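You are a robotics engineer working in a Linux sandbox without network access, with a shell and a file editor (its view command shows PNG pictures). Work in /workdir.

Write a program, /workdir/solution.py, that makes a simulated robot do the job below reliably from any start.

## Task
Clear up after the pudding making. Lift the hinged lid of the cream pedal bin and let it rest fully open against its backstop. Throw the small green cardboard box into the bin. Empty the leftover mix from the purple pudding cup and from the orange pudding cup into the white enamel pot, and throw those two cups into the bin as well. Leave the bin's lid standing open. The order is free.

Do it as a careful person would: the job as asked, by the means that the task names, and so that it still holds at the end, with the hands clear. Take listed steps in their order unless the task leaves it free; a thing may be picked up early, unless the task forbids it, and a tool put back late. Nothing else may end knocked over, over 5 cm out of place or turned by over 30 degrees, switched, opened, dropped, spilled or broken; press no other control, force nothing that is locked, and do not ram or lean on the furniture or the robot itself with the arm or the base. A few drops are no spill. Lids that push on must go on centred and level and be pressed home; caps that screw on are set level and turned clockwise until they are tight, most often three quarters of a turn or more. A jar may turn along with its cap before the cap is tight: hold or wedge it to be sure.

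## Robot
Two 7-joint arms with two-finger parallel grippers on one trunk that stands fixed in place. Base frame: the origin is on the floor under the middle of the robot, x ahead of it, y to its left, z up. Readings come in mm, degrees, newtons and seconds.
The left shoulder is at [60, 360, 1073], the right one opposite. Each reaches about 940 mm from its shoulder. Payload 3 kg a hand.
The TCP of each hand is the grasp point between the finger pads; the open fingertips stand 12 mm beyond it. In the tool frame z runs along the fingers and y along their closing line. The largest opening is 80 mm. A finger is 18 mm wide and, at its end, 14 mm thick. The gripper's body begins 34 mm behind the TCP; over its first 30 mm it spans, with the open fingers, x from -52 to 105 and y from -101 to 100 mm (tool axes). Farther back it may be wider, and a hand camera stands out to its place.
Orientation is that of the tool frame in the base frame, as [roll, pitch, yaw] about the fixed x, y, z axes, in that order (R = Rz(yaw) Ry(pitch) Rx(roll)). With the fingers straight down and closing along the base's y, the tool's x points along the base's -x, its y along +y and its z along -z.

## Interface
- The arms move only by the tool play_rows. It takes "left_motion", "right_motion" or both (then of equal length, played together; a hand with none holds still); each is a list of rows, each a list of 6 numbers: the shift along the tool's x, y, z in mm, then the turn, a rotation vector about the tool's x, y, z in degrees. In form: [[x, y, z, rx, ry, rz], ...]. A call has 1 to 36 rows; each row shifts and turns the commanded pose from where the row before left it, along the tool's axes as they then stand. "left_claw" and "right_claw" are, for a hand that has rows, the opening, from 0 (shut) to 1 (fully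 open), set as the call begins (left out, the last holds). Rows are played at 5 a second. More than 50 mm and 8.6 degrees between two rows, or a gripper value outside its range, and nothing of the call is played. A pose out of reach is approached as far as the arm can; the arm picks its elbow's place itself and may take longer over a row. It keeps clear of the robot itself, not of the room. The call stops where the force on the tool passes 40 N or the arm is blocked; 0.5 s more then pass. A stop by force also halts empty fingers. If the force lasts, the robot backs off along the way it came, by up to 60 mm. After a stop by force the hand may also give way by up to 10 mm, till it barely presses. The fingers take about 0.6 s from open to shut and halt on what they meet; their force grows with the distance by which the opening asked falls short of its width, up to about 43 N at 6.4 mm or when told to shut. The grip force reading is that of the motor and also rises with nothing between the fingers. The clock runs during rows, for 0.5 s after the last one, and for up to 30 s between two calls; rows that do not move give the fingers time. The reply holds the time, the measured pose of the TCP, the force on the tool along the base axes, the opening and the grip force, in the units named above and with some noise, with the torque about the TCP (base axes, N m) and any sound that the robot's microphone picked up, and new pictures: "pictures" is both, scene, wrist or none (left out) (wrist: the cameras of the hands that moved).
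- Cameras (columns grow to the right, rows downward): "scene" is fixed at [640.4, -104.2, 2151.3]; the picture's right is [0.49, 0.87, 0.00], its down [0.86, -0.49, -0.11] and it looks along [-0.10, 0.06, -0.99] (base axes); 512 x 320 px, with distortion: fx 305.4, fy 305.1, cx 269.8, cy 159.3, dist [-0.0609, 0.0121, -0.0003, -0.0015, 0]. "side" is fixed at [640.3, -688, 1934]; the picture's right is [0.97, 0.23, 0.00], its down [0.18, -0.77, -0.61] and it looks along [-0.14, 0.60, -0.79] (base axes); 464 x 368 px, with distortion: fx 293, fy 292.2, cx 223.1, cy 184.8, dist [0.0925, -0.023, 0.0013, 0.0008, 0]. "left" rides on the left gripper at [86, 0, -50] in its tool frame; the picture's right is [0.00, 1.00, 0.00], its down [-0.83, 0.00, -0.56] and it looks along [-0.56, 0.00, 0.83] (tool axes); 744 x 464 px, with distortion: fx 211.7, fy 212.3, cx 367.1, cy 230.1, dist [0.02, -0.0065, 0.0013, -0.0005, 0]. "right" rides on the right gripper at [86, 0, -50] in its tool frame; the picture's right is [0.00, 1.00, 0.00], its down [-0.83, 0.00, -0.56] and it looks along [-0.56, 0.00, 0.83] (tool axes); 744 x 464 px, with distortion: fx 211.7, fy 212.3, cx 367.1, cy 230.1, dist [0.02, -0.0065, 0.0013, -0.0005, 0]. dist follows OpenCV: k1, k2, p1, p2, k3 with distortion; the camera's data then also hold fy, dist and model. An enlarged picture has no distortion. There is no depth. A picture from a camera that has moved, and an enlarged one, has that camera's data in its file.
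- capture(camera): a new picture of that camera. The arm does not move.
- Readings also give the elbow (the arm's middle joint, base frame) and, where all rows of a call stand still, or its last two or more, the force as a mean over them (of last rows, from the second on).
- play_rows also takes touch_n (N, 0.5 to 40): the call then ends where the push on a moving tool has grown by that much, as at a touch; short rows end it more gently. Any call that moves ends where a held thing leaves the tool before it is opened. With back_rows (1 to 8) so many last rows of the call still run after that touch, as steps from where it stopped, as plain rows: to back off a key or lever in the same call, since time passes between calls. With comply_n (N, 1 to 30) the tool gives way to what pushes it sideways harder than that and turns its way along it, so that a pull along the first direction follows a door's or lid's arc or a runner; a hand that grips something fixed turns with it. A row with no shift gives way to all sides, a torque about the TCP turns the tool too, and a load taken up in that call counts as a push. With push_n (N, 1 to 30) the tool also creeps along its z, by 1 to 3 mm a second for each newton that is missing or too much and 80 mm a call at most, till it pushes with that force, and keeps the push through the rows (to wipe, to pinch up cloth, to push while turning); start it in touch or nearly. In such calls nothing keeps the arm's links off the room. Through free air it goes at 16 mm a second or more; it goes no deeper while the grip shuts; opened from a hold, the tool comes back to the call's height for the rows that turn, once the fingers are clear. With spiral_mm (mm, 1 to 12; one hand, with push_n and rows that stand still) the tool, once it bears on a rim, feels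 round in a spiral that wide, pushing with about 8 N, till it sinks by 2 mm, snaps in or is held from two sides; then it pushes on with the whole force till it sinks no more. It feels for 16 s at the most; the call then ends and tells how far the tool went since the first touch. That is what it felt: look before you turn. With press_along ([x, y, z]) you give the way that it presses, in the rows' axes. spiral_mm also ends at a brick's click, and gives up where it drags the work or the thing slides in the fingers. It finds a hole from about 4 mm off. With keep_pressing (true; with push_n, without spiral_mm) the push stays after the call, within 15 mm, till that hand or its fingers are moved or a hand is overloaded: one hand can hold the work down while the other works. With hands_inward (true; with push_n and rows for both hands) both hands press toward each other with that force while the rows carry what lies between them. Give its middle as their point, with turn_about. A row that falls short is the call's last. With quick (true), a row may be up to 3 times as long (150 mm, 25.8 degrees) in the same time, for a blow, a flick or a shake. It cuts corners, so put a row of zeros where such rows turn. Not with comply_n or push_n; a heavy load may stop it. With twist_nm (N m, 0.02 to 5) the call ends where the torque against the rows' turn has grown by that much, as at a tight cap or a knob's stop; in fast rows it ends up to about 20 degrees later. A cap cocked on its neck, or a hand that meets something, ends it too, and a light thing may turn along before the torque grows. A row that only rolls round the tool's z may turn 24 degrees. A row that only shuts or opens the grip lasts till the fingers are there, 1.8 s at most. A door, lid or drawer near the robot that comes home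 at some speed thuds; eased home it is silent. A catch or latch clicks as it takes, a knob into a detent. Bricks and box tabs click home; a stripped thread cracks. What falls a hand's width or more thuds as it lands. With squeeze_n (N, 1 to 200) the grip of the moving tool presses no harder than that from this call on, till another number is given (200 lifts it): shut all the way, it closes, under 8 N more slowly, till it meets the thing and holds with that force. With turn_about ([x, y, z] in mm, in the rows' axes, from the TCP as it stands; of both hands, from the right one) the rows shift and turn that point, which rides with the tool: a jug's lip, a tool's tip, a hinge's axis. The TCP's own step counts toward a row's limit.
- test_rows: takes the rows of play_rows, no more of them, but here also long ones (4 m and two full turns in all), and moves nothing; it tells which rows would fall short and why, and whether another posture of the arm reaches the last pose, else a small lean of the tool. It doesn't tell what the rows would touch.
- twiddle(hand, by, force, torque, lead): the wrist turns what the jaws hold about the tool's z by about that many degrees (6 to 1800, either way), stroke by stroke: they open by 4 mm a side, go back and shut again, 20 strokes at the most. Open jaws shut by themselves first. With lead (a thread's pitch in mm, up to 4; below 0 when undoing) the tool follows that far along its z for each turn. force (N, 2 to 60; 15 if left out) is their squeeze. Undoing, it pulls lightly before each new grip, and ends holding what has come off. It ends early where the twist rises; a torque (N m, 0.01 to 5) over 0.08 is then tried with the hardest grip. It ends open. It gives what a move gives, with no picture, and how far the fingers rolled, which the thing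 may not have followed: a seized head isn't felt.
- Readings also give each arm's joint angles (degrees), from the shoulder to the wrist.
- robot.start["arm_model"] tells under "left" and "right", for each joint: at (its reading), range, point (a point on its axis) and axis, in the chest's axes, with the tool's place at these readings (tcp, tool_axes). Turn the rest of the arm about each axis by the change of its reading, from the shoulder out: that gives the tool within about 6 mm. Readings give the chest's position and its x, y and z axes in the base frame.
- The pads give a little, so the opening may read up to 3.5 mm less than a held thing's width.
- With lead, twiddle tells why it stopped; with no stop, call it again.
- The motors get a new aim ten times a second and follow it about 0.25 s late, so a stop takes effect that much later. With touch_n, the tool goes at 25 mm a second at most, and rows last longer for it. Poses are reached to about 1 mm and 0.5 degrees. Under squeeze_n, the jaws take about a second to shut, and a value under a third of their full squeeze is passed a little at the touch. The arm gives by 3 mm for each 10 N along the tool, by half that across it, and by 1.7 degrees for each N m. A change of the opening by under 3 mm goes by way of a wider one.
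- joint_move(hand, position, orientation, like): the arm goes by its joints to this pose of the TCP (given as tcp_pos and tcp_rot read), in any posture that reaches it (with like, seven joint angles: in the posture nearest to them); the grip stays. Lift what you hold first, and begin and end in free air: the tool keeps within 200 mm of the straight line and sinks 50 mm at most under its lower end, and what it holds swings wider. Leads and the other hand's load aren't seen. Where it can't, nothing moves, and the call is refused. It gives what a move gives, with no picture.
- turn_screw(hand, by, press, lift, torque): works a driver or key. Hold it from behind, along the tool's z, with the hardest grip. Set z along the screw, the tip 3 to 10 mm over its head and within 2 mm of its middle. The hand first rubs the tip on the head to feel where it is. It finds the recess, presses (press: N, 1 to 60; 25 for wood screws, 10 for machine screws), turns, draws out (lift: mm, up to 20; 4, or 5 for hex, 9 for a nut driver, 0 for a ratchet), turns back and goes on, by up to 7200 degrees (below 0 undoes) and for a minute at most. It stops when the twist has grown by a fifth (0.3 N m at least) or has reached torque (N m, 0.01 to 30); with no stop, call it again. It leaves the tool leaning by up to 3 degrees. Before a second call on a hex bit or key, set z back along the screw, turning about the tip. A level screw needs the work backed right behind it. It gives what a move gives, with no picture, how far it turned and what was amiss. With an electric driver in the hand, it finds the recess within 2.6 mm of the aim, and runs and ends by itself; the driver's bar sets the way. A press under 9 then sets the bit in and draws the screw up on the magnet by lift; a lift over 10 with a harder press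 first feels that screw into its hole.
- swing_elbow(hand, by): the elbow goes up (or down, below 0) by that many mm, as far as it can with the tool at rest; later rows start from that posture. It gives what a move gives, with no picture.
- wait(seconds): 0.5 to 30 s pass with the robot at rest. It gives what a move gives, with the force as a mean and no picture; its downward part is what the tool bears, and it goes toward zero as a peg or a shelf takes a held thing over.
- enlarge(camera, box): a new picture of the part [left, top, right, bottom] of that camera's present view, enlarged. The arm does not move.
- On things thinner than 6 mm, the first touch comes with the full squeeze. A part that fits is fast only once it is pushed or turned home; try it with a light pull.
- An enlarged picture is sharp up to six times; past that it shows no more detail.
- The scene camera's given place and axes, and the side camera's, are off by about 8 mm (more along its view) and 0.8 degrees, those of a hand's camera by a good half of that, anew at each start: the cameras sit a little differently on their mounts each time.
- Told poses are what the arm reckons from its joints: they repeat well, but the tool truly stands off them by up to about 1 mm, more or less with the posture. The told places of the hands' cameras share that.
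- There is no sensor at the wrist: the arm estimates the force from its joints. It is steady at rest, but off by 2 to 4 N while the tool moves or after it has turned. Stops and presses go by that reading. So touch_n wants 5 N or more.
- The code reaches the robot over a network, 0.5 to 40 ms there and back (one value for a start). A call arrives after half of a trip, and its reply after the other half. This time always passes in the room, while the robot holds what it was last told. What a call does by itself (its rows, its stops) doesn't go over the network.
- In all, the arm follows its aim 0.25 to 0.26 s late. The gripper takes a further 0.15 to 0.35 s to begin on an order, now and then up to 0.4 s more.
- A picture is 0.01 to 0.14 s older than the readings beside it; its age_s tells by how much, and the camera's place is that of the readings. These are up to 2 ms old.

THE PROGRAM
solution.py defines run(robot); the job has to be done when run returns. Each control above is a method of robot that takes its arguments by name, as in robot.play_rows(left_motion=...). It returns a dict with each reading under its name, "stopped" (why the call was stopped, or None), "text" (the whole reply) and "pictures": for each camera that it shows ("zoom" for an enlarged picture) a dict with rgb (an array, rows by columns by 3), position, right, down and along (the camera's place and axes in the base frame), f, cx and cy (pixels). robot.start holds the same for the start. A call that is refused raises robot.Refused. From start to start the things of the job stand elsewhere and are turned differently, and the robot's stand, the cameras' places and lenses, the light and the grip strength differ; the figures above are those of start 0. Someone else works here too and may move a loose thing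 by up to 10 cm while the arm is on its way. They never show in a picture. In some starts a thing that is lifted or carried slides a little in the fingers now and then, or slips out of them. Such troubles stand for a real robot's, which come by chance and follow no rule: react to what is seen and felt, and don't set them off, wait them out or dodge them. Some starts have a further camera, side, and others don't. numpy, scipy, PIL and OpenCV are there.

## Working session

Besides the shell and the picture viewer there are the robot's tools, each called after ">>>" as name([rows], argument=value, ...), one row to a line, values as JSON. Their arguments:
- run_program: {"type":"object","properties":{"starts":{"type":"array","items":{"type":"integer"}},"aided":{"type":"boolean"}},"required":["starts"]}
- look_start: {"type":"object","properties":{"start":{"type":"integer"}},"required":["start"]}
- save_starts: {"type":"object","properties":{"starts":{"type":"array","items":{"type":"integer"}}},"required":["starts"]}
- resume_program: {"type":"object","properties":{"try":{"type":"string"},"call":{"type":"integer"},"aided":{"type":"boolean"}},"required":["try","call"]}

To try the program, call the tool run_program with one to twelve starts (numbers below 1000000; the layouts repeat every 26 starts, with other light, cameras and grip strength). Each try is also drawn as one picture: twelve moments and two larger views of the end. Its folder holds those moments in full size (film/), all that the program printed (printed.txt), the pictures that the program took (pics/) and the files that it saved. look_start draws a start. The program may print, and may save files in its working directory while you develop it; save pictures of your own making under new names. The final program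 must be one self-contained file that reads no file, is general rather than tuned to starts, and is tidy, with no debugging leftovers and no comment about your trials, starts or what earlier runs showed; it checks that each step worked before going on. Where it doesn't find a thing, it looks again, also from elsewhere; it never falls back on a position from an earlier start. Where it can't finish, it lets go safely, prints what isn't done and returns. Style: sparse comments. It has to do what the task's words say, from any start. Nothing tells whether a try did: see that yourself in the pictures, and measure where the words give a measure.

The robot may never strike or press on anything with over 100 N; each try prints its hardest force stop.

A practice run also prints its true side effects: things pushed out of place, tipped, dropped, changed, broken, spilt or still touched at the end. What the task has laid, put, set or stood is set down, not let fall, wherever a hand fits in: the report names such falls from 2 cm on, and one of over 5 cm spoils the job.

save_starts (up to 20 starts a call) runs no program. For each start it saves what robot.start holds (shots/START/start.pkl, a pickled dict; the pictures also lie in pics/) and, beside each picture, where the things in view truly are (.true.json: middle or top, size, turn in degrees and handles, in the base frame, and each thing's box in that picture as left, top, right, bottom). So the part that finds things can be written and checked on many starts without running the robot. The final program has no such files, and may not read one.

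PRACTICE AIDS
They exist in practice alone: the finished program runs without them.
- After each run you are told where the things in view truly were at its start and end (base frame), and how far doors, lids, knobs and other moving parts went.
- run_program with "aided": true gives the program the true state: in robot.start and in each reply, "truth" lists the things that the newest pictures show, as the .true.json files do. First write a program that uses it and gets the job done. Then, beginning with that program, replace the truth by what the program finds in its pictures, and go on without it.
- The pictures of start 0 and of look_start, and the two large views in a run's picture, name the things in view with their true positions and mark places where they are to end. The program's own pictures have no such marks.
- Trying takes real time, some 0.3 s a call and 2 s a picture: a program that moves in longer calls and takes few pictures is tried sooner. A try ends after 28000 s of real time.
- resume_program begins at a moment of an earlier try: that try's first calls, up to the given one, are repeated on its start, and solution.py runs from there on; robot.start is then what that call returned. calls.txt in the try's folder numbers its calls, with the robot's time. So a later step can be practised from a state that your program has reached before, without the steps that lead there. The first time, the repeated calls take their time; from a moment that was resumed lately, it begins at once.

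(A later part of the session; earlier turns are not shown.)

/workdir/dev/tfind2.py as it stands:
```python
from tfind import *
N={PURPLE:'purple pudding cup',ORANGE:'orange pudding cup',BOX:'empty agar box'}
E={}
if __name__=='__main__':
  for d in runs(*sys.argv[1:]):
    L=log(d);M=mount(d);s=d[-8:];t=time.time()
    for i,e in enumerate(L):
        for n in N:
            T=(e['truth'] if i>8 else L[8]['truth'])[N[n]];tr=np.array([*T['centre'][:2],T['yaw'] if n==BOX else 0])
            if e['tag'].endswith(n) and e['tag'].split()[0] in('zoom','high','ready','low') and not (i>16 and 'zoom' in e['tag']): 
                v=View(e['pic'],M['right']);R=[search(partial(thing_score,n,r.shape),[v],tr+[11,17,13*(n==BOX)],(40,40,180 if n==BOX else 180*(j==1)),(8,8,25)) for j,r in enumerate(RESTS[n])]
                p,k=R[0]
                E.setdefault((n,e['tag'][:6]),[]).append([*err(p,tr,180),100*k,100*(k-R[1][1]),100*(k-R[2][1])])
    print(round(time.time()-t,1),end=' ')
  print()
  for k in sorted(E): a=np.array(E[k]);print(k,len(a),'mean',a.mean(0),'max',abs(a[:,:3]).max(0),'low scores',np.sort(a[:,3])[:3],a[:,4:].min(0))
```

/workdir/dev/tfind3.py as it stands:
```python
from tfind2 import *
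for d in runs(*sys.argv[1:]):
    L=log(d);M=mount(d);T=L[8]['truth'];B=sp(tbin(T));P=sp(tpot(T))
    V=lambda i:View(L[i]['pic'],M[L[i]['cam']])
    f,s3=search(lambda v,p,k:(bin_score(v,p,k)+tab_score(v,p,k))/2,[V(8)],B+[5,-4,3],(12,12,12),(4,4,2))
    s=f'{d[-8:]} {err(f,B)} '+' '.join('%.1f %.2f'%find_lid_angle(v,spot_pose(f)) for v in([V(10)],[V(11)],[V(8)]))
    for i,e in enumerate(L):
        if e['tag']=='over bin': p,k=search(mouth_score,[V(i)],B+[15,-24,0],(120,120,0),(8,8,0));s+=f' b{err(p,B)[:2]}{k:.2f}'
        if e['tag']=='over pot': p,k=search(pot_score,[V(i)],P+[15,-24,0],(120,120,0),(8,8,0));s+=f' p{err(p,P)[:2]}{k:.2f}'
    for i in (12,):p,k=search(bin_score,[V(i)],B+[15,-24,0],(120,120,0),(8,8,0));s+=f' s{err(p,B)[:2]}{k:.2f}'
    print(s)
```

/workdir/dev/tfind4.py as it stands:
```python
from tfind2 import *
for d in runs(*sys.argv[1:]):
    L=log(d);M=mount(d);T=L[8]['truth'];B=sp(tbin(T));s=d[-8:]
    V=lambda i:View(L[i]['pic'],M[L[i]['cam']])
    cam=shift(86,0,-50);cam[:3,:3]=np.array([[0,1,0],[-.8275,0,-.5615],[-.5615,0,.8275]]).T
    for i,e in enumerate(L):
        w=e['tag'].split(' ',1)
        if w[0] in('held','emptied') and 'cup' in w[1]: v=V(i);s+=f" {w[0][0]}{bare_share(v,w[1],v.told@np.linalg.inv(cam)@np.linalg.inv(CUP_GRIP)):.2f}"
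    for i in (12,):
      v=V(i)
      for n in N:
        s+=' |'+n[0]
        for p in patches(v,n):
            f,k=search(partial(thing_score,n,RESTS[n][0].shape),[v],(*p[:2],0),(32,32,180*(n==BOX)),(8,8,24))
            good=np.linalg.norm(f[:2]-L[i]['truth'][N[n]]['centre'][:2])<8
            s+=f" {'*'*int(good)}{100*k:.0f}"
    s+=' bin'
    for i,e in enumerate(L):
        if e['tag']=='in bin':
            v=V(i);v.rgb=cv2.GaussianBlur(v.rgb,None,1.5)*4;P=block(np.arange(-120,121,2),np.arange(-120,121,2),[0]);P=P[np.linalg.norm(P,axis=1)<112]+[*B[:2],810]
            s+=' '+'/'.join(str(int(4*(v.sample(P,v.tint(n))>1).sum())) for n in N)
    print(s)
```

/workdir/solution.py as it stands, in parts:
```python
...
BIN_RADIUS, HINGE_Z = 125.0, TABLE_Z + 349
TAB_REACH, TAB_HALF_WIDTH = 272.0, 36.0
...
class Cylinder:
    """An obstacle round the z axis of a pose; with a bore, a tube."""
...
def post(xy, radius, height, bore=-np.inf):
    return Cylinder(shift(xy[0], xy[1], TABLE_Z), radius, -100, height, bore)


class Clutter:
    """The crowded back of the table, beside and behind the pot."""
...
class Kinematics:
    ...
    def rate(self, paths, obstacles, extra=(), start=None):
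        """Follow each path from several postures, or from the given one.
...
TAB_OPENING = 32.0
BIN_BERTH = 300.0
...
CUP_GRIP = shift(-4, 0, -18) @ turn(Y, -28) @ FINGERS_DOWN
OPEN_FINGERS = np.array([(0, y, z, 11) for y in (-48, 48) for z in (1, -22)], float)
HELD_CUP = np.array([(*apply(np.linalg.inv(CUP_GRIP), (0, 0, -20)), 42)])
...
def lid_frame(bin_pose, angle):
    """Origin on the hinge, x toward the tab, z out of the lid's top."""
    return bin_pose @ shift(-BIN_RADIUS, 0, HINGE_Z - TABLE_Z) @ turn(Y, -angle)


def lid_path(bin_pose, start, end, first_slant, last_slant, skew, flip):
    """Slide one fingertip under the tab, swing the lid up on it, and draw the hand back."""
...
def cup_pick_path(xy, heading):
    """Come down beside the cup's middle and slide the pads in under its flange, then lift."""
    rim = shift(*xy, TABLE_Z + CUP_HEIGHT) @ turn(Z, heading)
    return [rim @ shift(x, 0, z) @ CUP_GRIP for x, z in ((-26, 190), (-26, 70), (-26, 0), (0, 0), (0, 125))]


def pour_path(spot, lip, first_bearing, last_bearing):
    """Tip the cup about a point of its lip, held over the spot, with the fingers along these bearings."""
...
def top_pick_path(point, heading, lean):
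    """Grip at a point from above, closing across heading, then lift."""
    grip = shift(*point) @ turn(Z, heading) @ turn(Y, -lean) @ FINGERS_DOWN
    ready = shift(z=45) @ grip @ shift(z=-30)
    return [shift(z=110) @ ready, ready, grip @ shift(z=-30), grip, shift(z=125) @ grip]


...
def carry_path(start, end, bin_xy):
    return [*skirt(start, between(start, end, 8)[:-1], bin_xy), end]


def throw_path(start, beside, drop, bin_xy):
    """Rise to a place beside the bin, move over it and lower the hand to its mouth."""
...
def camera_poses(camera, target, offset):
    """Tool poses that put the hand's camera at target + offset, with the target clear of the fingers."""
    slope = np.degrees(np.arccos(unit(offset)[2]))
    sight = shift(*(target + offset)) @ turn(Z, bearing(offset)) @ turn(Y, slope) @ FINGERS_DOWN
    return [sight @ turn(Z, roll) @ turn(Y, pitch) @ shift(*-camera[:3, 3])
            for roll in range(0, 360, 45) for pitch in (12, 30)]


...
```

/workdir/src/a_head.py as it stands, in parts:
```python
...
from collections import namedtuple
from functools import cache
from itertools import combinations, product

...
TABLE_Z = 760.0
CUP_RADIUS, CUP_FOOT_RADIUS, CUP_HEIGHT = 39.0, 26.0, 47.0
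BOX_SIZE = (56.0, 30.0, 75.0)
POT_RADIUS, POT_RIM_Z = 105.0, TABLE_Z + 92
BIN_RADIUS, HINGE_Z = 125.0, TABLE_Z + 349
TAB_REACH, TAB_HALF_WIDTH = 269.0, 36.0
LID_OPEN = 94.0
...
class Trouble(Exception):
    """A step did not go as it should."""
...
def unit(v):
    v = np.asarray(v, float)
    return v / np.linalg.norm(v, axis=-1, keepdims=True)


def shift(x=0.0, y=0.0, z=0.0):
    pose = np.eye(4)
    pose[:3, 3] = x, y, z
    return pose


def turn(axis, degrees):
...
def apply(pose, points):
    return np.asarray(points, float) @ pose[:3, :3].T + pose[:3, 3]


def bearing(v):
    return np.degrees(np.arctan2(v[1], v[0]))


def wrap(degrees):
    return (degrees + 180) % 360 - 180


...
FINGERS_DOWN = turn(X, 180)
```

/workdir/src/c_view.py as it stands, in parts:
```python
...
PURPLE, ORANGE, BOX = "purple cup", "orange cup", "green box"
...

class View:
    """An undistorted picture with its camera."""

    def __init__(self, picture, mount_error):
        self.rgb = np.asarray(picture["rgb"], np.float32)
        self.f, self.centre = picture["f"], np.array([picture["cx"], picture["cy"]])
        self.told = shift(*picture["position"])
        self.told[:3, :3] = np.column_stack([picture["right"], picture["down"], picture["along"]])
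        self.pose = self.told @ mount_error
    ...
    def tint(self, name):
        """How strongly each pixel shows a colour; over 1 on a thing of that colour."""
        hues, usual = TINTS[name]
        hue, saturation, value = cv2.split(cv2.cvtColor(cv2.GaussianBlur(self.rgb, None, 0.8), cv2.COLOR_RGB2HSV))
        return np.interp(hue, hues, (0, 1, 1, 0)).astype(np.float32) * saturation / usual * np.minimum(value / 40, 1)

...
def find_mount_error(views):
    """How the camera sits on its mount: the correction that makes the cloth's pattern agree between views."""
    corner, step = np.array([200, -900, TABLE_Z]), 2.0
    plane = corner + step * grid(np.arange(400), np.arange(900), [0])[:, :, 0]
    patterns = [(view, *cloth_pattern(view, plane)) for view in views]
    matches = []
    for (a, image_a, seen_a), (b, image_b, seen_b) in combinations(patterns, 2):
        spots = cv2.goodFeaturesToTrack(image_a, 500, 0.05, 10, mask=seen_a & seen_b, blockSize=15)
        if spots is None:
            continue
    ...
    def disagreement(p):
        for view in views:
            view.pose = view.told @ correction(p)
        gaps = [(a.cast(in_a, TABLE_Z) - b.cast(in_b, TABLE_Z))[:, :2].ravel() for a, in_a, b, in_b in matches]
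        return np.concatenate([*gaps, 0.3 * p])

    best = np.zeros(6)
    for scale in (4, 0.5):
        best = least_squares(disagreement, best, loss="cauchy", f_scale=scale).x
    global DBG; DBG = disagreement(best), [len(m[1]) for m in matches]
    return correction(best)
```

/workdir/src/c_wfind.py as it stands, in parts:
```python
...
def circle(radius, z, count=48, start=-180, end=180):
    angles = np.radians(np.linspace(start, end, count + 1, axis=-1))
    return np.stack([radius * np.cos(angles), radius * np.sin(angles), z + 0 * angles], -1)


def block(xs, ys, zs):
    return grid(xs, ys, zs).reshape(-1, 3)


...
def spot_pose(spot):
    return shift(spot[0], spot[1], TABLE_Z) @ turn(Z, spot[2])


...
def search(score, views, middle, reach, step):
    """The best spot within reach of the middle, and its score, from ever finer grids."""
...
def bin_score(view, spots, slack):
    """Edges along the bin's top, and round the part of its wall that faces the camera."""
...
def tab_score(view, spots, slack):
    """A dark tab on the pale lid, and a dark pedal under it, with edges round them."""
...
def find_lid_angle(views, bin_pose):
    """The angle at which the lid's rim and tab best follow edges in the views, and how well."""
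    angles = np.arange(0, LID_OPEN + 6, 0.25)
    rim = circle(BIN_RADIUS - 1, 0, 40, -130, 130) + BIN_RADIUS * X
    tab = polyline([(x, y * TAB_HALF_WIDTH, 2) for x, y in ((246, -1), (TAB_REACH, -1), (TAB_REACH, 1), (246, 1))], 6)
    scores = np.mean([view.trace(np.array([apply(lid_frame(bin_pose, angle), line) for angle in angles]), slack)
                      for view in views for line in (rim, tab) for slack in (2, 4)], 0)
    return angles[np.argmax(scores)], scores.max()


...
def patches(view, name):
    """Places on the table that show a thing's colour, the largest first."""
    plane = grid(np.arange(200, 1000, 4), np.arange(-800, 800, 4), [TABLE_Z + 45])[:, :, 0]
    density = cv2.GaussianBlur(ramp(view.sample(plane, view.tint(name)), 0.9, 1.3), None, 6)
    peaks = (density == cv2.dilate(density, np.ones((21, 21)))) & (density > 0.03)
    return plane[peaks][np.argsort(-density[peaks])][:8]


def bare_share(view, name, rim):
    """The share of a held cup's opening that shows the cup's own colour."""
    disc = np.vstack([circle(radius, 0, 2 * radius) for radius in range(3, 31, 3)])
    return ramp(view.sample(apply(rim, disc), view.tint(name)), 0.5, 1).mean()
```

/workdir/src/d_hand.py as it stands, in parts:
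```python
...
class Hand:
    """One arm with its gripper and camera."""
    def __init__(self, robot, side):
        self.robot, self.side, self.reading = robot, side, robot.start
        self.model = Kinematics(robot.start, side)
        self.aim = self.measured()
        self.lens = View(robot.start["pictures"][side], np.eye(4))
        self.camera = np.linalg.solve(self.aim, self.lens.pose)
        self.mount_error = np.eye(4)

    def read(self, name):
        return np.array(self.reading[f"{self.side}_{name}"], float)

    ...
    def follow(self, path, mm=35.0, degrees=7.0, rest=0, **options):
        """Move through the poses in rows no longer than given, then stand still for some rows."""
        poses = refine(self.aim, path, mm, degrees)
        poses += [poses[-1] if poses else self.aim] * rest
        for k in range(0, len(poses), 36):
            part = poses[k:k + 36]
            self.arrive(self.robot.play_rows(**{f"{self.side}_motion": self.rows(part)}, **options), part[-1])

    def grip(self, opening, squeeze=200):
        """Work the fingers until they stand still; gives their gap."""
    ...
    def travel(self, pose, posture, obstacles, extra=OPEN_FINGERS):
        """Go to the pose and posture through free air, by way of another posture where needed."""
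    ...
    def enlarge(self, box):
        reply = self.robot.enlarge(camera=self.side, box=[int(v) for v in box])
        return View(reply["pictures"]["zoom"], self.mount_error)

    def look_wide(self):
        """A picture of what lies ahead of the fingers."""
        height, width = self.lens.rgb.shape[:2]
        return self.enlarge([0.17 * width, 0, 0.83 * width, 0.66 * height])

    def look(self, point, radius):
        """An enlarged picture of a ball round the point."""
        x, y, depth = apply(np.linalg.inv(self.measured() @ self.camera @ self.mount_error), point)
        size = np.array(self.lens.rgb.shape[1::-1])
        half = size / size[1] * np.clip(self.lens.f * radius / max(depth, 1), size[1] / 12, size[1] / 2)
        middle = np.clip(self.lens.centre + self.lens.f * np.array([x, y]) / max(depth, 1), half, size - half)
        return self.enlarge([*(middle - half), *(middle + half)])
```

```bash
cd /workdir && sed -i 's|np.minimum(value / 40, 1)|np.minimum(value / 18, 1)|' src/c_view.py && cd dev && sed -i 's/v.rgb=cv2.GaussianBlur(v.rgb,None,1.5)\*4;//' tfind4.py && python3 tfind4.py
```

```text
9_start1 h0.67 e0.93 h0.66 e0.90 |p 40 *86 |o *88 27 42 28 21 35 9 37 |g *66 8 bin 0/0/76 0/3932/76 1604/3744/84
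9_start4 h0.60 e0.85 h0.62 e0.99 |p *91 |o 27 *78 17 |g *63 bin 0/0/4284 2036/0/4228 1768/2824/4156
_start10 h0.64 e0.81 h0.65 e0.89 |p 21 *91 |o *79 16 30 6 25 11 33 4 |g *66 30 30 bin 0/0/2060 1284/0/2076 1296/2856/2172
_start11 h0.65 e0.84 h0.64 e0.81 |p 46 *93 |o *91 8 30 25 10 |g *66 38 29 6 bin 0/0/164 0/3148/156 3524/2848/204
_start16 h0.59 e0.91 h0.58 e0.84 |p 50 *89 |o *84 28 39 26 29 24 14 33 |g *62 39 31 bin 0/0/1260 0/2732/1204 996/2656/100
_start18 h0.64 e0.79 h0.61 e0.79 |p 49 *92 |o *89 9 |g *76 31 bin 0/0/0 0/2076/424 2308/2204/448
0_start2 h0.60 e0.80 h0.61 e0.85 |p *92 |o *77 15 10 |g *84 bin 0/0/3868 0/3164/4020 1956/3132/3888
_start20 h0.60 e0.98 h0.59 e0.83 |p 50 *92 |o *94 |g *89 37 bin 0/0/480 0/3136/268 2840/3448/328
_start23 h0.66 e0.88 h0.64 e0.97 |p 45 *90 22 |o *92 |g *69 bin 0/0/420 2404/0/240 2484/2228/268
0_start3 h0.64 e0.96 h0.63 e0.91 |p 48 *92 |o *91 24 21 34 34 |g *69 bin 0/0/2664 0/2988/2684 2680/2996/2648
0_start5 h0.60 e0.78 h0.60 e0.91 |p *80 |o 25 *89 18 41 8 27 |g *84 bin 0/0/4400 4360/0/4344 4304/2780/4320
0_start6 h0.62 e0.86 h0.62 e1.00 |p 47 *93 |o *91 20 2 |g *85 bin 0/0/0 2828/0/3056 2780/4468/3016
0_start7 h0.62 e0.97 h0.60 e0.85 |p 53 *91 |o *92 23 11 13 |g *85 bin 0/0/0 0/3028/2796 2680/3184/2180
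0_start8 h0.51 e0.77 h0.49 e0.94 |p *91 |o *84 34 24 42 |g *65 bin 0/0/0 2292/0/116 2212/4080/52
```

```bash
cd /workdir && python3 - <<'EOF'
s=open('src/c_view.py').read()
a=s.index('TINTS =');b=s.index('class View')
s=s[:a]+'''TINTS = {PURPLE: ((216, 230, 286, 300), 0.14), ORANGE: ((3, 9, 28, 36), 0.45), BOX: ((97, 110, 138, 150), 0.5),
         "mix": ((115, 128, 172, 188), 0.12)}


'''+s[b:]
s=s.replace('''        return np.interp(hue, hues, (0, 1, 1, 0)).astype(np.float32) * saturation''','''        in_shade = hue - value / 17
        return np.interp(in_shade, hues, (0, 1, 1, 0)).astype(np.float32) * saturation''')
open('src/c_view.py','w').write(s)
s=open('src/c_wfind.py').read()
s=s.replace('circle(BIN_RADIUS - 1, 0, 40, -130, 130)','circle(BIN_RADIUS - 1, 2, 40, -130, 130)').replace('(x, y * TAB_HALF_WIDTH, 2)','(x, y * TAB_HALF_WIDTH, 5)')
open('src/c_wfind.py','w').write(s)
EOF
cd dev && python3 tfind4.py; python3 tfind3.py | cut -c1-110
```

```text
9_start1 h0.65 e0.89 h0.66 e0.91 |p 40 *85 |o *89 43 17 17 5 20 26 |g *65 4 bin 0/0/264 0/3748/280 1112/3748/240
9_start4 h0.61 e0.87 h0.62 e0.98 |p *92 |o 29 *89 16 |g *62 bin 0/0/4348 2024/0/4268 1752/2480/4216
_start10 h0.64 e0.81 h0.65 e0.86 |p 21 *91 |o *81 26 4 |g *65 bin 0/0/2244 1268/0/2248 1220/2652/2344
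_start11 h0.64 e0.81 h0.64 e0.81 |p 45 *93 |o *91 6 9 |g *67 bin 0/0/324 0/2868/340 3428/2604/396
_start16 h0.58 e0.94 h0.58 e0.85 |p 49 *88 |o *82 38 20 5 14 17 |g *63 40 bin 0/0/2224 0/2684/2168 428/2644/1772
_start18 h0.63 e0.79 h0.62 e0.80 |p 48 *90 |o *83 8 |g *76 24 bin 0/0/0 0/1944/472 2404/2120/500
0_start2 h0.60 e0.77 h0.61 e0.88 |p *92 |o *88 |g *85 bin 0/0/4072 0/3104/4176 1692/3116/4108
_start20 h0.59 e0.96 h0.58 e0.86 |p 50 *92 |o *93 |g *89 37 bin 0/0/616 0/2968/328 2832/3176/396
_start23 h0.66 e0.91 h0.64 e0.97 |p 45 *86 15 |o *93 |g *69 bin 0/0/420 2508/0/224 2508/2220/264
0_start3 h0.64 e0.93 h0.63 e0.94 |p 48 *92 |o *91 11 |g *67 bin 0/0/2736 0/2964/2784 2680/2972/2732
0_start5 h0.60 e0.78 h0.59 e0.89 |p *79 |o 23 26 *89 16 |g *82 bin 0/0/4440 4356/0/4396 4240/2736/4380
0_start6 h0.63 e0.88 h0.62 e0.99 |p 47 *93 |o *91 |g *85 bin 0/0/0 2828/0/3196 2680/4028/3260
0_start7 h0.60 e0.97 h0.60 e0.89 |p 53 *91 |o *92 |g *86 bin 0/0/0 0/2972/3152 2524/3104/2588
0_start8 h0.51 e0.80 h0.49 e0.94 |p *91 |o *86 9 |g *66 bin 0/0/0 1960/0/184 1844/3976/128
9_start1 [+0.0 +1.5 -0.2] 94.0 0.46 22.0 0.27 0.2 0.55 b[-1.5 -0.5]0.65 p[+0.5 -1.0]0.48 b[+0.0 -1.5]0.50 p[+1
9_start4 [+0.0 -1.5 -0.8] 94.5 0.52 15.5 0.35 0.0 0.45 b[+0.0 +0.0]0.65 p[-1.5 +2.0]0.48 b[-1.0 -1.0]0.58 p[+1
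_start10 [+1.5 +0.0 +0.8] 94.5 0.48 0.0 0.34 0.0 0.42 b[+0.5 -0.5]0.65 p[+1.0 -0.5]0.53 b[-1.0 +0.5]0.64 p[-0.
_start11 [+0.0 +0.0 +0.5] 94.0 0.54 0.0 0.34 0.0 0.46 b[-1.0 -0.5]0.78 p[-1.0 -1.5]0.48 b[-0.5 -1.0]0.57 p[-2.
_start16 [-1.0 -0.5 +0.0] 94.0 0.56 0.0 0.26 0.0 0.49 b[+0.5 +1.0]0.75 p[-2.0 +1.5]0.45 b[-0.5 +1.0]0.55 p[-1.
_start18 [+0.0 +0.5 -0.5] 94.2 0.45 1.0 0.22 0.0 0.57 b[+3.5 +4.0]0.60 p[-2.5 -0.5]0.58 b[-1.0 -0.5]0.69 p[+0.
0_start2 [-1.5 +1.0 -0.2] 94.0 0.45 0.0 0.36 0.2 0.53 b[+0.5 +0.0]0.62 p[-0.5 +2.0]0.45 b[+1.0 +1.5]0.62 p[-2.
_start20 [+0.0 +1.5 +0.0] 94.0 0.52 0.2 0.40 0.0 0.52 b[+6.0 +0.0]0.68 p[-0.5 -2.0]0.50 b[-2.0 -2.0]0.59 p[-1.
_start23 [+1.0 -1.5 +0.2] 94.0 0.59 0.0 0.34 0.0 0.48 b[+3.0 +2.5]0.53 p[+3.5 +3.0]0.47 b[-0.5 +1.0]0.57 p[+0.
0_start3 [+0.5 +0.0 -0.2] 93.8 0.51 1.0 0.29 0.2 0.58 b[-1.5 -1.0]0.67 p[-1.0 +0.0]0.45 b[+0.5 -0.5]0.70 p[-1.
0_start5 [+0.0 +0.0 -0.2] 94.2 0.57 0.2 0.33 0.0 0.46 b[+0.5 -3.0]0.60 p[+2.0 -4.5]0.48 b[+0.5 -3.0]0.55 p[+2.
0_start6 [-0.5 +2.0 +0.0] 94.0 0.53 27.2 0.28 0.2 0.59 b[+4.0 +2.0]0.77 p[-0.5 +0.0]0.52 b[+0.0 -0.5]0.56 p[-0
0_start7 [+1.0 -2.0 +0.0] 93.8 0.55 0.0 0.27 0.0 0.47 b[+4.5 +0.5]0.64 p[-3.5 -0.5]0.51 b[-4.0 -0.5]0.56 p[-4.
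0_start8 [+0.0 -0.5 -0.5] 93.2 0.45 0.0 0.24 0.0 0.50 b[+4.0 +4.5]0.66 p[-1.0 +4.0]0.54 b[-1.0 +1.0]0.64 p[-2.
```

```bash
cd /workdir && cat > src/e_place.py <<'EOF'


def resting(shape, pose, *others):
    points = apply(pose, shape - shape[:, 2].max() / 2 * Z)
    return Rest(points - points[:, 2].min() * Z, *others)


# A way for a loose thing to rest on the table: its corners, how far its yaw has to be searched,
# and the height and the headings for a grip from above. The first of each is upright.
Rest = namedtuple("Rest", "shape turning grip_height headings")
CUP_SHAPE = np.vstack([circle(CUP_RADIUS, CUP_HEIGHT - 3, 32), circle(CUP_FOOT_RADIUS, 0, 16)])
BOX_SHAPE, FLAP_EDGE = block((-28, 28), (-15, 15), (0, 74)), block((-28, 28), [-20], [74])
CUP_RESTS = (Rest(CUP_SHAPE, 0, None, None), resting(CUP_SHAPE, turn(Y, 75), 180, 29, (0, 180)),
             resting(CUP_SHAPE, turn(Y, 180), 0, 30, range(0, 360, 30)))
BOX_RESTS = (Rest(np.vstack([BOX_SHAPE, FLAP_EDGE]), 180, 64, (0, 90, 180, 270)),
             resting(BOX_SHAPE, turn(Y, 90), 90, 40, (0, 180)), resting(BOX_SHAPE, turn(X, 90), 90, 20, (90, 270)))
RESTS = {PURPLE: CUP_RESTS, ORANGE: CUP_RESTS, BOX: BOX_RESTS}


class Place:
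    """Where a loose thing that rests in the given way best fits the views, within reach of a spot."""

    def __init__(self, name, rest, views, near, reach):
        self.rest = rest
        self.spot, self.score = search(partial(thing_score, name, rest.shape), views, near,
                                       (reach, reach, rest.turning), (8, 8, 24))
        self.radius, self.height = np.linalg.norm(rest.shape[:, :2], axis=1).max(), rest.shape[:, 2].max() + 2
        self.middle = np.array([*self.spot[:2], TABLE_Z + self.height / 2])
EOF
python3 - <<'EOF'
s=open('/workdir/src/a_head.py').read()
s=s.replace('from functools import cache\n','from functools import cache, partial\n').replace('BOX_SIZE = (56.0, 30.0, 75.0)\n','')
open('/workdir/src/a_head.py','w').write(s)
s=open('/workdir/src/c_view.py').read()
s=s.replace('''    global DBG; DBG = disagreement(best), [len(m[1]) for m in matches]
''','''    disagreement(best)
''').replace("the correction that makes the cloth's pattern agree between views.","the correction, made to the views, that aligns the cloth in them.")
open('/workdir/src/c_view.py','w').write(s)
s=open('/workdir/src/d_hand.py').read()
s=s.replace('''    def look(self, point, radius):''','''    def look_round(self):
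        return self.enlarge([0, 0, *self.lens.rgb.shape[1::-1]])

    def look(self, point, radius):''')
open('/workdir/src/d_hand.py','w').write(s)
EOF
cat > src/f_job.py <<'EOF'


# The job

# Places (x, y for the right arm, z, yaw) from which a hand looks over the table.
VIEWPOINTS = ((420, -260, 1330, 0), (400, -330, 1200, 50), (400, -200, 1200, -40))
LEAST_SCORE = {PURPLE: 0.62, ORANGE: 0.62, BOX: 0.52}

Plan = namedtuple("Plan", "cost hand number path posture")


class Planner:
    """What is known of the table, and ways for the arms between the things on it."""

    def __init__(self, robot):
        self.left, self.right = Hand(robot, "left"), Hand(robot, "right")
        self.bin, self.lid_angle, self.pot = None, 0.0, None
        self.places = {}

    def obstacles(self, hand, without=None):
        other = self.left if hand is self.right else self.right
        found = [post((-150, 0), 50, 1500), Cylinder(other.aim, 140, -300, 12)]
        if self.bin is not None:
            found.append(post(self.bin, BIN_RADIUS + 2, HINGE_Z - TABLE_Z, BIN_RADIUS - 12))
            found.append(post(apply(spot_pose(self.bin), 130 * X), 50, 45))
            if without != "lid":
                lid = lid_frame(spot_pose(self.bin), self.lid_angle)
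                found.append(Cylinder(lid @ shift(BIN_RADIUS), BIN_RADIUS + 3, -3, 29))
                found.append(Cylinder(lid @ shift(TAB_REACH - 35), 46, -3, 8))
        if self.pot is not None:
            height = POT_RIM_Z - TABLE_Z
            found += [post(self.pot, POT_RADIUS + 3, height, POT_RADIUS - 7), Clutter(self.pot[:2]),
                      post(apply(spot_pose(self.pot), (POT_RADIUS + 5) * X), 45, height - 12)]
        return found + [post(place.spot, place.radius, place.height)
                        for name, place in self.places.items() if name != without]

    def rank(self, hand, paths, without=None, extra=OPEN_FINGERS, penalties=None, from_here=False):
        """Plans for those of the paths that the arm can follow, the safest first."""
        if not len(paths):
            return []
        start = hand.posture if from_here else None
        index, cost, first, _ = hand.model.rate(paths, self.obstacles(hand, without), extra, start)
        cost = cost + 0.08 * np.abs(first - hand.posture).max(1)
        if penalties is not None:
            cost = cost + np.asarray(penalties)[index]
        plans = {}
        for k in np.argsort(cost):
            plans.setdefault(index[k], Plan(cost[k], hand, index[k], paths[index[k]], first[k]))
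        return list(plans.values())

    def go(self, hand, poses, penalties=None):
        """Take the hand to the safest of these poses."""
        plan = best_of(self.rank(hand, [[pose] for pose in poses], penalties=penalties), "a viewpoint")
        hand.travel(plan.path[0], plan.posture, self.obstacles(hand))

    def go_viewpoint(self, hand, viewpoint):
        x, y, z, yaw = viewpoint
        self.go(hand, [shift(x - out, hand.mirror * (y - out), z) @ turn(Z, 180 + hand.mirror * yaw) @ FINGERS_DOWN
                       for out in (0, 50, 100)], (0, 0.3, 0.6))
        hand.follow([], rest=1)

    def park(self, hand):
        self.go(hand, [shift(290, -560 * hand.mirror, 1350) @ turn(Z, 180) @ FINGERS_DOWN])

    def plan_lid(self, end):
        styles = list(product((0, 15), (-35, -50, -65), (0, -25, 25), (90, -90)))
        paths = [lid_path(spot_pose(self.bin), self.lid_angle, end, *style) for style in styles]
        penalties = [abs(skew) / 80 - slant / 100 for _, slant, skew, _ in styles]
        return best_of([plan for hand in (self.left, self.right)
                        for plan in self.rank(hand, paths, "lid", (), penalties)], "the lid")

    def pours(self, hand, name):
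        out = unit(self.pot[:2] - hand.model.shoulder[:2])
        styles = list(product((0, 22), (-42, 25, 42), (-40, 0, 30), (-45, -20, 20, 45, 70)))
        paths = [pour_path(self.pot[:2] - nearer * out, lip, bearing(out) + first, bearing(out) + last)
                 for nearer, lip, first, last in styles]
        return self.rank(hand, paths, name, penalties=[nearer / 50 + abs(lip) / 150 for nearer, lip, _, _ in styles])

    def plan_pour(self, hand):
        pours = self.pours(hand, None)
        paths = [[*carry_path(hand.aim, pour.path[0], self.bin[:2]), *pour.path[1:]] for pour in pours]
        return best_of(self.rank(hand, paths, penalties=[pour.cost / 2 for pour in pours], from_here=True), "the pot")

    def picks(self, hand, name):
        """Plans for picking a thing up; for a full cup, only those that lead on to a pour."""
        place = self.places[name]
        if place.rest is not CUP_RESTS[0]:
            styles = list(product(place.rest.headings, (0, -15, 15, 30, -30, 45)))
            point = (*place.spot[:2], TABLE_Z + place.rest.grip_height)
            paths = [top_pick_path(point, place.spot[2] + heading, lean) for heading, lean in styles]
            return self.rank(hand, paths, name, penalties=[abs(lean) / 100 for _, lean in styles])
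        picks = self.rank(hand, [cup_pick_path(place.spot[:2], heading) for heading in range(0, 360, 15)], name)
        if name not in self.to_empty or not picks:
            return picks
        pairs = list(product(picks[:12], self.pours(hand, name)[:6]))
        paths = [[*pick.path, *carry_path(pick.path[-1], pour.path[0], self.bin[:2]), *pour.path[1:]]
                 for pick, pour in pairs]
        return self.rank(hand, paths, name, penalties=[(pick.cost + pour.cost) / 2 for pick, pour in pairs])

    def plan_throw(self, hand):
        middle = self.bin[:2]
        front = unit(spot_pose(self.bin)[:2, 0] + 1.5 * unit(hand.model.shoulder[:2] - middle))
        sides = unit([hand.aim[:2, 3] - middle, (-1, -0.7 * hand.mirror), (-1, -0.2 * hand.mirror)])
        styles = list(product(middle + BIN_BERTH * sides, (15, 45), (-15, 20, 55), (25, 45), range(0, 360, 45)))
        paths = [throw_path(hand.aim, beside, shift(*middle + nearer * front, HINGE_Z + 25)
                            @ turn(Z, heading * hand.mirror) @ turn(Y, -lean) @ FINGERS_DOWN @ turn(Z, roll), middle)
                 for beside, nearer, heading, lean, roll in styles]
        penalties = [style[1] / 80 + style[3] / 100 + abs(path[-1][2, 1]) for style, path in zip(styles, paths)]
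        return best_of(self.rank(hand, paths, extra=HELD_CUP, penalties=penalties, from_here=True), "the bin")


def best_of(plans, goal):
    if not plans:
        raise Trouble(f"there is no free way to {goal}")
    return min(plans, key=lambda plan: plan.cost)


def apart(a, b):
    return np.linalg.norm(a[:2] - b[:2])
EOF
cat > src/g_act.py <<'EOF'


class Job(Planner):
    def __init__(self, robot):
        super().__init__(robot)
        self.to_empty, self.to_throw = [PURPLE, ORANGE], [BOX, PURPLE, ORANGE]

    def tour(self, hand):
        """Pictures from all viewpoints, ending at the first."""
        views = []
        for viewpoint in VIEWPOINTS[::-1]:
            self.go_viewpoint(hand, viewpoint)
            views.append(hand.look_wide())
        return views

    def look_over(self):
        overviews = []
        for hand in (self.left, self.right):
            views = [hand.look_wide(), *self.tour(hand)]
            hand.mount_error = find_mount_error(views)
            overviews += [views[0], views[-1]]
            self.park(hand)
        self.find_bin(overviews)
        self.find_pot(overviews[2:])

    def find_bin(self, views):
        spot, score = search(bin_score, views, (620, 100, 0), (260, 400, 0), (12, 12, 0))
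        if score < 0.35:
            raise Trouble("the bin is not to be seen")
        self.bin, _ = search(tab_score, views, spot, (0, 0, 180), (6, 0, 3))

    def find_pot(self, views):
        spot, score = search(pot_score, views, (700, -200, 0), (330, 400, 0), (10, 10, 0))
        LOG('pot', spot, score)
        if score < 0.4:
            raise Trouble("the pot is not to be seen")
        self.pot, _ = search(handle_score, views, spot, (0, 0, 180), (1, 0, 5))

    def open_lid(self):
        hand = self.left
        pose = spot_pose(self.bin)
        tab = apply(lid_frame(pose, 0), (TAB_REACH - 10) * X)
        self.go(hand, camera_poses(hand.camera, tab, 70 * pose[:3, 0] + 200 * Z))
        spot, score = search(lambda *at: (bin_score(*at) + tab_score(*at)) / 2, [hand.look(tab, 90)],
                             self.bin, (16, 16, 12), (4, 4, 3))
        LOG('tab', spot, score)
        if score < 0.5:
            raise Trouble("the lid's tab is not where it seemed")
        self.bin = spot
        _, hand, _, path, posture = self.plan_lid(LID_OPEN + 1)
        hand.grip(TAB_OPENING)
        hand.travel(path[0], posture, self.obstacles(hand), ())
        LOG('approach', *search(bin_score, [hand.look_round()], self.bin, (120, 120, 0), (8, 8, 0)))
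        hand.follow(path[1:2], mm=12, touch_n=12)
        hand.follow(path[2:-3], mm=14)
        hand.follow(path[-3:-2], mm=5, rest=2)
        LOG('F', hand.read('wrist_force'))
        hand.follow(path[-2:], mm=15)
        pose = spot_pose(self.bin)
        angle, score = find_lid_angle([hand.look(apply(lid_frame(pose, LID_OPEN), 230 * X), 150)], pose)
        LOG('lid', angle, score)
        self.lid_angle = LID_OPEN
        self.park(hand)
        hand.grip(80)

    def locate(self, hand, name, wide):
        rest = RESTS[name][0]
        guesses = [Place(name, rest, [wide], (x, y, 0), 32) for x, y, _ in patches(wide, name)]
        for guess in sorted(guesses, key=lambda place: -place.score)[:2]:
            place = Place(name, rest, [hand.look(guess.middle, 90)], guess.spot, 16)
            LOG('locate', name, place.spot, guess.score, place.score)
            if place.score > LEAST_SCORE[name]:
                return place

    def survey(self):
        hand, found = self.right, {}
        for viewpoint in VIEWPOINTS:
            self.go_viewpoint(hand, viewpoint)
            wide = hand.look_wide()
            if viewpoint is VIEWPOINTS[0]:
                self.find_pot([wide])
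            for name in self.to_throw:
                found[name] = found.get(name) or self.locate(hand, name, wide)
            if all(found.values()):
                break
        self.places = {name: place for name, place in found.items() if place}

    def check_place(self, hand, name, path, tolerance):
        old = self.places[name]
        new = Place(name, old.rest, [hand.look(old.middle, 95)], old.spot, 32)
        LOG('check', name, new.spot - old.spot, new.score)
        if new.score < 0.85 * LEAST_SCORE[name] or apart(new.spot, old.spot) > tolerance or abs(wrap(2 * (new.spot[2] - old.spot[2]))) > 24:
            raise Trouble(f"the {name} has moved")
        self.places[name] = new
        return [shift(*new.middle - old.middle) @ pose for pose in path]

    def pick_up(self, name, plan):
        hand, path = plan.hand, plan.path[:5]
        hand.travel(path[0], plan.posture, self.obstacles(hand))
        path = self.check_place(hand, name, path, 10)
        hand.follow(path[1:2])
        path = self.check_place(hand, name, path, 10)
        hand.follow(path[1:3], mm=12, touch_n=10)
        self.check_place(hand, name, path, 8)
        hand.follow(path[3:4], mm=8, touch_n=10)
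        gap = hand.grip(0, 20)
        LOG('gap', gap)
        if gap < 15:
            raise Trouble(f"the fingers missed the {name}")
        hand.follow(path[4:], mm=18)
        del self.places[name]

    def empty(self, hand, name):
        def bare():
            rim = hand.aim @ np.linalg.inv(CUP_GRIP)
            return bare_share(hand.look(rim[:3, 3], 60), name, rim)
        full = bare()
        for _ in range(4):
            path = self.plan_pour(hand).path
            hand.follow(path[:8], mm=22, degrees=5)
            spot, score = search(pot_score, [hand.look_round()], self.pot, (130, 130, 0), (8, 8, 0))
            LOG('over pot', spot - self.pot, score, hand.gap)
            moved, self.pot = apart(spot, self.pot), spot
            if moved < 12:
                break
        hand.follow(path[8:12], mm=15, degrees=5)
        LOG('tipping', search(pot_score, [hand.look_round()], self.pot, (130, 130, 0), (8, 8, 0))[0] - self.pot)
        hand.follow(path[12:], degrees=2.2, rest=20)
        hand.follow(path[-2:6:-1])
        LOG('bare', full, bare(), hand.gap)
        self.to_empty.remove(name)

    def throw(self, hand, name):
        path = self.plan_throw(hand).path
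        hand.follow(path[1:-1], mm=30)
        spot, score = search(mouth_score, [hand.look_round()], self.bin, (130, 130, 0), (8, 8, 0))
        LOG('mouth', spot - self.bin, score, hand.gap)
        hand.follow(path[-1:], mm=20)
        hand.grip(80)
        hand.look((*self.bin[:2], TABLE_Z + 40), 130)
        hand.follow(path[-2:-7:-1])
        self.to_throw.remove(name)

    def do(self):
        self.look_over()
        self.open_lid()
        for _ in range(7):
            if not self.to_throw:
                break
            self.survey()
            hand = self.right
            plans = {name: plan for name in self.places for plan in self.picks(hand, name)[:1]}
            if not plans:
                break
            name = min(plans, key=lambda name: plans[name].cost)
            try:
                self.pick_up(name, plans[name])
                if name in self.to_empty:
                    self.empty(hand, name)
                self.throw(hand, name)
            except Trouble as trouble:
                print("TROUBLE", trouble, hand.aim[:3, 3].round(), hand.gap)
                hand.look_round()
                hand.grip(80)
                hand.follow([shift(z=100) @ hand.aim])
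        self.park(self.right)
EOF
python3 - <<'EOF'
s=open('/workdir/src/d_hand.py').read()
s=s.replace('''        self.model = Kinematics''','''        self.mirror = 1 if side == "right" else -1
        self.model = Kinematics''')
open('/workdir/src/d_hand.py','w').write(s)
EOF
cat > dev/spy.py <<'EOF'


import pickle, sys, traceback
np.set_printoptions(precision=1, suppress=True, linewidth=200)
CLOCK = [0]
def LOG(*a): print(f'{CLOCK[0]:.0f}', *[f'{x:.2f}' if isinstance(x, (float, np.floating)) else x for x in a])
class Spy:
    def __init__(s, robot):
        s._r = robot; s.start = robot.start; s.Refused = robot.Refused; s.T = {t['name']: t for t in robot.start.get('truth', [])}; s.log = []; s.n = 0
    def __getattr__(s, name):
        def call(**k):
            s.n += 1
            r = getattr(s._r, name)(**k)
            fr = sys._getframe(1); tags = []; thing = ''
            while fr and fr.f_code.co_name not in ('do', 'run'):
                tags.append(fr.f_code.co_name); n = fr.f_locals.get('name'); thing = thing or (n if n in RESTS else ''); fr = fr.f_back
            tag = '/'.join(t for t in tags[::-1] if t not in ('enlarge', '<listcomp>', 'attempt', '<lambda>'))
            if r.get('pictures'):
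                s.T.update({t['name']: t for t in r.get('truth', [])})
                for c, p in r['pictures'].items():
                    s.log.append(dict(tag=tag, thing=thing, n=s.n, cam=k.get('camera', c), pic={**p, 'rgb': None}, truth=dict(s.T), read={a: b for a, b in r.items() if a.startswith(('left_', 'right_'))}))
            CLOCK[0] = r.get('clock', CLOCK[0])
            ex = [l for l in r['text'].split('\n') if not l.startswith(('left_', 'right_', 'chest', 'clock', 'every row')) and 'joints allow' not in l and 'times; it' not in l and 'mean' not in l]
            if ex or r['stopped']: print('  !', CLOCK[0], s.n, tag, name, r['stopped'], ex)
            return r
        return call
def run(robot):
    R = Spy(robot); J = Job(R)
    try: J.do()
    except Exception: print(traceback.format_exc())
    finally: pickle.dump((R.log, {'left': J.left.mount_error, 'right': J.right.mount_error}), open('log2.pkl', 'wb'))
    print('\n' * 3000)
EOF
cat src/[a-y]_*.py dev/spy.py > solution.py && python3 -c "import solution" && ls runs/010_start3/pics | head -20; head -20 runs/010_start3/calls.txt
```

```text
000_left.json
000_left.png
000_right.json
000_right.png
000_scene.json
000_scene.png
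000_side.json
000_side.png
001_zoom.json
001_zoom.png
005_zoom.json
005_zoom.png
009_zoom.json
009_zoom.png
012_zoom.json
012_zoom.png
014_zoom.json
014_zoom.png
018_zoom.json
018_zoom.png
1 0.1 s enlarge
2 1.6 s joint_move
3 3.2 s joint_move
4 4.0 s play_rows
5 4.0 s enlarge
6 6.5 s joint_move
7 7.2 s play_rows
8 7.3 s enlarge
9 9.0 s joint_move
10 9.7 s play_rows
11 9.8 s enlarge
12 11.3 s joint_move
13 11.4 s enlarge
14 14.0 s joint_move
15 14.7 s play_rows
16 14.8 s enlarge
17 17.6 s joint_move
18 18.4 s play_rows
19 18.4 s enlarge
20 20.4 s joint_move
```

>>> run_program(starts=[1000,1001,1002,1003])

```text
start 1000: the program ran to its end; ended at 224 s after 124 calls; force stops 0; side effects: none; picture: runs/011_start1000/film.png
truly, at the start (base frame, mm): pedal bin lid middle [634.0, 188.0, 1123.0], turned to -0.0 degrees (shut 0.0, open 94.0); empty agar box middle [560.0, -12.0, 797.0], turned -122.0 degrees; pedal bin middle [635.0, 188.0, 932.0], turned -92.0 degrees; purple pudding cup middle [550.0, -332.0, 783.0], turned -160.0 degrees; enamel pot middle [817.0, -285.0, 806.0], turned 81.0 degrees; orange pudding cup middle [384.0, -152.0, 783.0], turned -28.0 degrees
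truly, at the end (base frame, mm): pedal bin lid middle [783.0, 183.0, 1234.0], turned to 94.0 degrees (shut 0.0, open 94.0); empty agar box middle [599.0, 188.0, 799.0], turned 8.0 degrees; pedal bin middle [635.0, 188.0, 932.0], turned -92.0 degrees; purple pudding cup middle [597.0, 262.0, 816.0], turned 25.0 degrees; enamel pot middle [817.0, -285.0, 806.0], turned 81.0 degrees; orange pudding cup middle [590.0, 188.0, 846.0], turned 155.0 degrees
truly, parts that move: pedal bin lid turns from 0 (shut) to 94 (open) degrees: -0 at the start, -0 to 94 on the way, 94 at the end; pedal turns from 0 (shut) to 6 (open) degrees: -0 at the start, -0 to -0 on the way, -0 at the end; agar box flap turns from 0 (shut) to 150 (open) degrees: -0 at the start, -0 to 90.4 on the way, 90.4 at the end; gas knob turns from 0 (shut) to 170 (open) degrees: 0 at the start, 0 to 0 on the way, 0 at the end; cartridge cover turns from 0 (shut) to 120 (open) degrees: -0 at the start, -0 to -0 on the way, -0 at the end; cartridge lock slides from 0 (shut) to 10 (open) mm: 0 at the start, 0 to 0 on the way, 0 at the end

start 1001: the program ran to its end; ended at 224 s after 127 calls; force stops 0; side effects: none; picture: runs/011_start1001/film.png
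truly, at the start (base frame, mm): pedal bin lid middle [607.0, 208.0, 1123.0], turned to -0.0 degrees (shut 0.0, open 94.0); empty agar box middle [557.0, -145.0, 797.0], turned 74.0 degrees; pedal bin middle [608.0, 207.0, 932.0], turned -143.0 degrees; purple pudding cup middle [520.0, -382.0, 783.0], turned -82.0 degrees; enamel pot middle [737.0, -172.0, 806.0], turned 86.0 degrees; orange pudding cup middle [505.0, -55.0, 783.0], turned 9.0 degrees
truly, at the end (base frame, mm): pedal bin lid middle [698.0, 89.0, 1234.0], turned to 94.0 degrees (shut 0.0, open 94.0); empty agar box middle [622.0, 217.0, 802.0], turned 114.0 degrees; pedal bin middle [607.0, 206.0, 932.0], turned -142.0 degrees; purple pudding cup middle [538.0, 233.0, 815.0], turned -10.0 degrees; enamel pot middle [737.0, -172.0, 806.0], turned 86.0 degrees; orange pudding cup middle [616.0, 130.0, 815.0], turned 61.0 degrees
truly, parts that move: pedal bin lid turns from 0 (shut) to 94 (open) degrees: -0 at the start, -0 to 94 on the way, 94 at the end; pedal turns from 0 (shut) to 6 (open) degrees: -0 at the start, -0 to -0 on the way, -0 at the end; agar box flap turns from 0 (shut) to 150 (open) degrees: -0 at the start, -0 to -0 on the way, 0 at the end; gas knob turns from 0 (shut) to 170 (open) degrees: 0 at the start, 0 to 0 on the way, 0 at the end; cartridge cover turns from 0 (shut) to 120 (open) degrees: -0 at the start, -0 to -0 on the way, -0 at the end; cartridge lock slides from 0 (shut) to 10 (open) mm: 0 at the start, 0 to 0 on the way, 0 at the end; agar box flap turns from 0 (shut) to 150 (open) degrees: -0 at the start, -0 to -0 on the way, -0 at the end; agar box flap turns from 0 (shut) to 150 (open) degrees: 0 at the start, 0 to 0 on the way, 0 at the end

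start 1002: the program ran to its end; ended at 225 s after 125 calls; force stops 0; side effects: none; picture: runs/011_start1002/film.png
truly, at the start (base frame, mm): pedal bin lid middle [582.0, 156.0, 1123.0], turned to -0.0 degrees (shut 0.0, open 94.0); empty agar box middle [568.0, -115.0, 797.0], turned 166.0 degrees; pedal bin middle [582.0, 157.0, 932.0], turned -19.0 degrees; purple pudding cup middle [477.0, -242.0, 783.0], turned -154.0 degrees; enamel pot middle [770.0, -190.0, 806.0], turned -94.0 degrees; orange pudding cup middle [332.0, -191.0, 783.0], turned -3.0 degrees
truly, at the end (base frame, mm): pedal bin lid middle [631.0, 297.0, 1234.0], turned to 94.0 degrees (shut 0.0, open 94.0); empty agar box middle [530.0, 175.0, 812.0], turned 39.0 degrees; pedal bin middle [582.0, 157.0, 932.0], turned -19.0 degrees; purple pudding cup middle [616.0, 127.0, 816.0], turned 24.0 degrees; enamel pot middle [770.0, -190.0, 806.0], turned -94.0 degrees; orange pudding cup middle [582.0, 146.0, 865.0], turned 153.0 degrees
truly, parts that move: pedal bin lid turns from 0 (shut) to 94 (open) degrees: -0 at the start, -0 to 94 on the way, 94 at the end; gas knob turns from 0 (shut) to 170 (open) degrees: 0 at the start, 0 to 0 on the way, 0 at the end; agar box flap turns from 0 (shut) to 150 (open) degrees: -0 at the start, -0 to 22.6 on the way, -0 at the end; pedal turns from 0 (shut) to 6 (open) degrees: -0 at the start, -0 to -0 on the way, -0 at the end; agar box flap turns from 0 (shut) to 150 (open) degrees: -0 at the start, -0 to -0 on the way, -0 at the end; agar box flap turns from 0 (shut) to 150 (open) degrees: -0 at the start, -0 to -0 on the way, -0 at the end; agar box flap turns from 0 (shut) to 150 (open) degrees: -0 at the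 start, -0 to -0 on the way, -0 at the end; agar box flap turns from 0 (shut) to 150 (open) degrees: -0 at the start, -0 to -0 on the way, -0 at the end

start 1003: the program ran to its end; ended at 226 s after 125 calls; force stops 0; side effects: none; picture: runs/011_start1003/film.png
truly, at the start (base frame, mm): pedal bin lid middle [572.0, 121.0, 1123.0], turned to -0.0 degrees (shut 0.0, open 94.0); empty agar box middle [547.0, -93.0, 797.0], turned 134.0 degrees; pedal bin middle [572.0, 122.0, 932.0], turned -17.0 degrees; purple pudding cup middle [491.0, -286.0, 783.0], turned 17.0 degrees; enamel pot middle [779.0, -222.0, 806.0], turned 6.0 degrees; orange pudding cup middle [351.0, -323.0, 783.0], turned 35.0 degrees
truly, at the end (base frame, mm): pedal bin lid middle [616.0, 263.0, 1234.0], turned to 94.0 degrees (shut 0.0, open 94.0); empty agar box middle [574.0, 193.0, 800.0], turned 70.0 degrees; pedal bin middle [572.0, 122.0, 932.0], turned -17.0 degrees; purple pudding cup middle [556.0, 41.0, 815.0], turned 166.0 degrees; enamel pot middle [779.0, -222.0, 806.0], turned 6.0 degrees; orange pudding cup middle [559.0, 99.0, 815.0], turned -180.0 degrees
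truly, parts that move: pedal bin lid turns from 0 (shut) to 94 (open) degrees: -0 at the start, -0 to 94 on the way, 94 at the end; gas knob turns from 0 (shut) to 170 (open) degrees: 0 at the start, 0 to 0 on the way, 0 at the end; agar box flap turns from 0 (shut) to 150 (open) degrees: -0 at the start, -0 to 22.5 on the way, -0 at the end; pedal turns from 0 (shut) to 6 (open) degrees: -0 at the start, -0 to -0 on the way, -0 at the end; agar box flap turns from 0 (shut) to 150 (open) degrees: -0 at the start, -0 to -0 on the way, -0 at the end; agar box flap turns from 0 (shut) to 150 (open) degrees: -0 at the start, -0 to -0 on the way, -0 at the end; agar box flap turns from 0 (shut) to 150 (open) degrees: -0 at the start, -0 to -0 on the way, -0 at the end; agar box flap turns from 0 (shut) to 150 (open) degrees: -0 at the start, -0 to -0 on the way, -0 at the end
```

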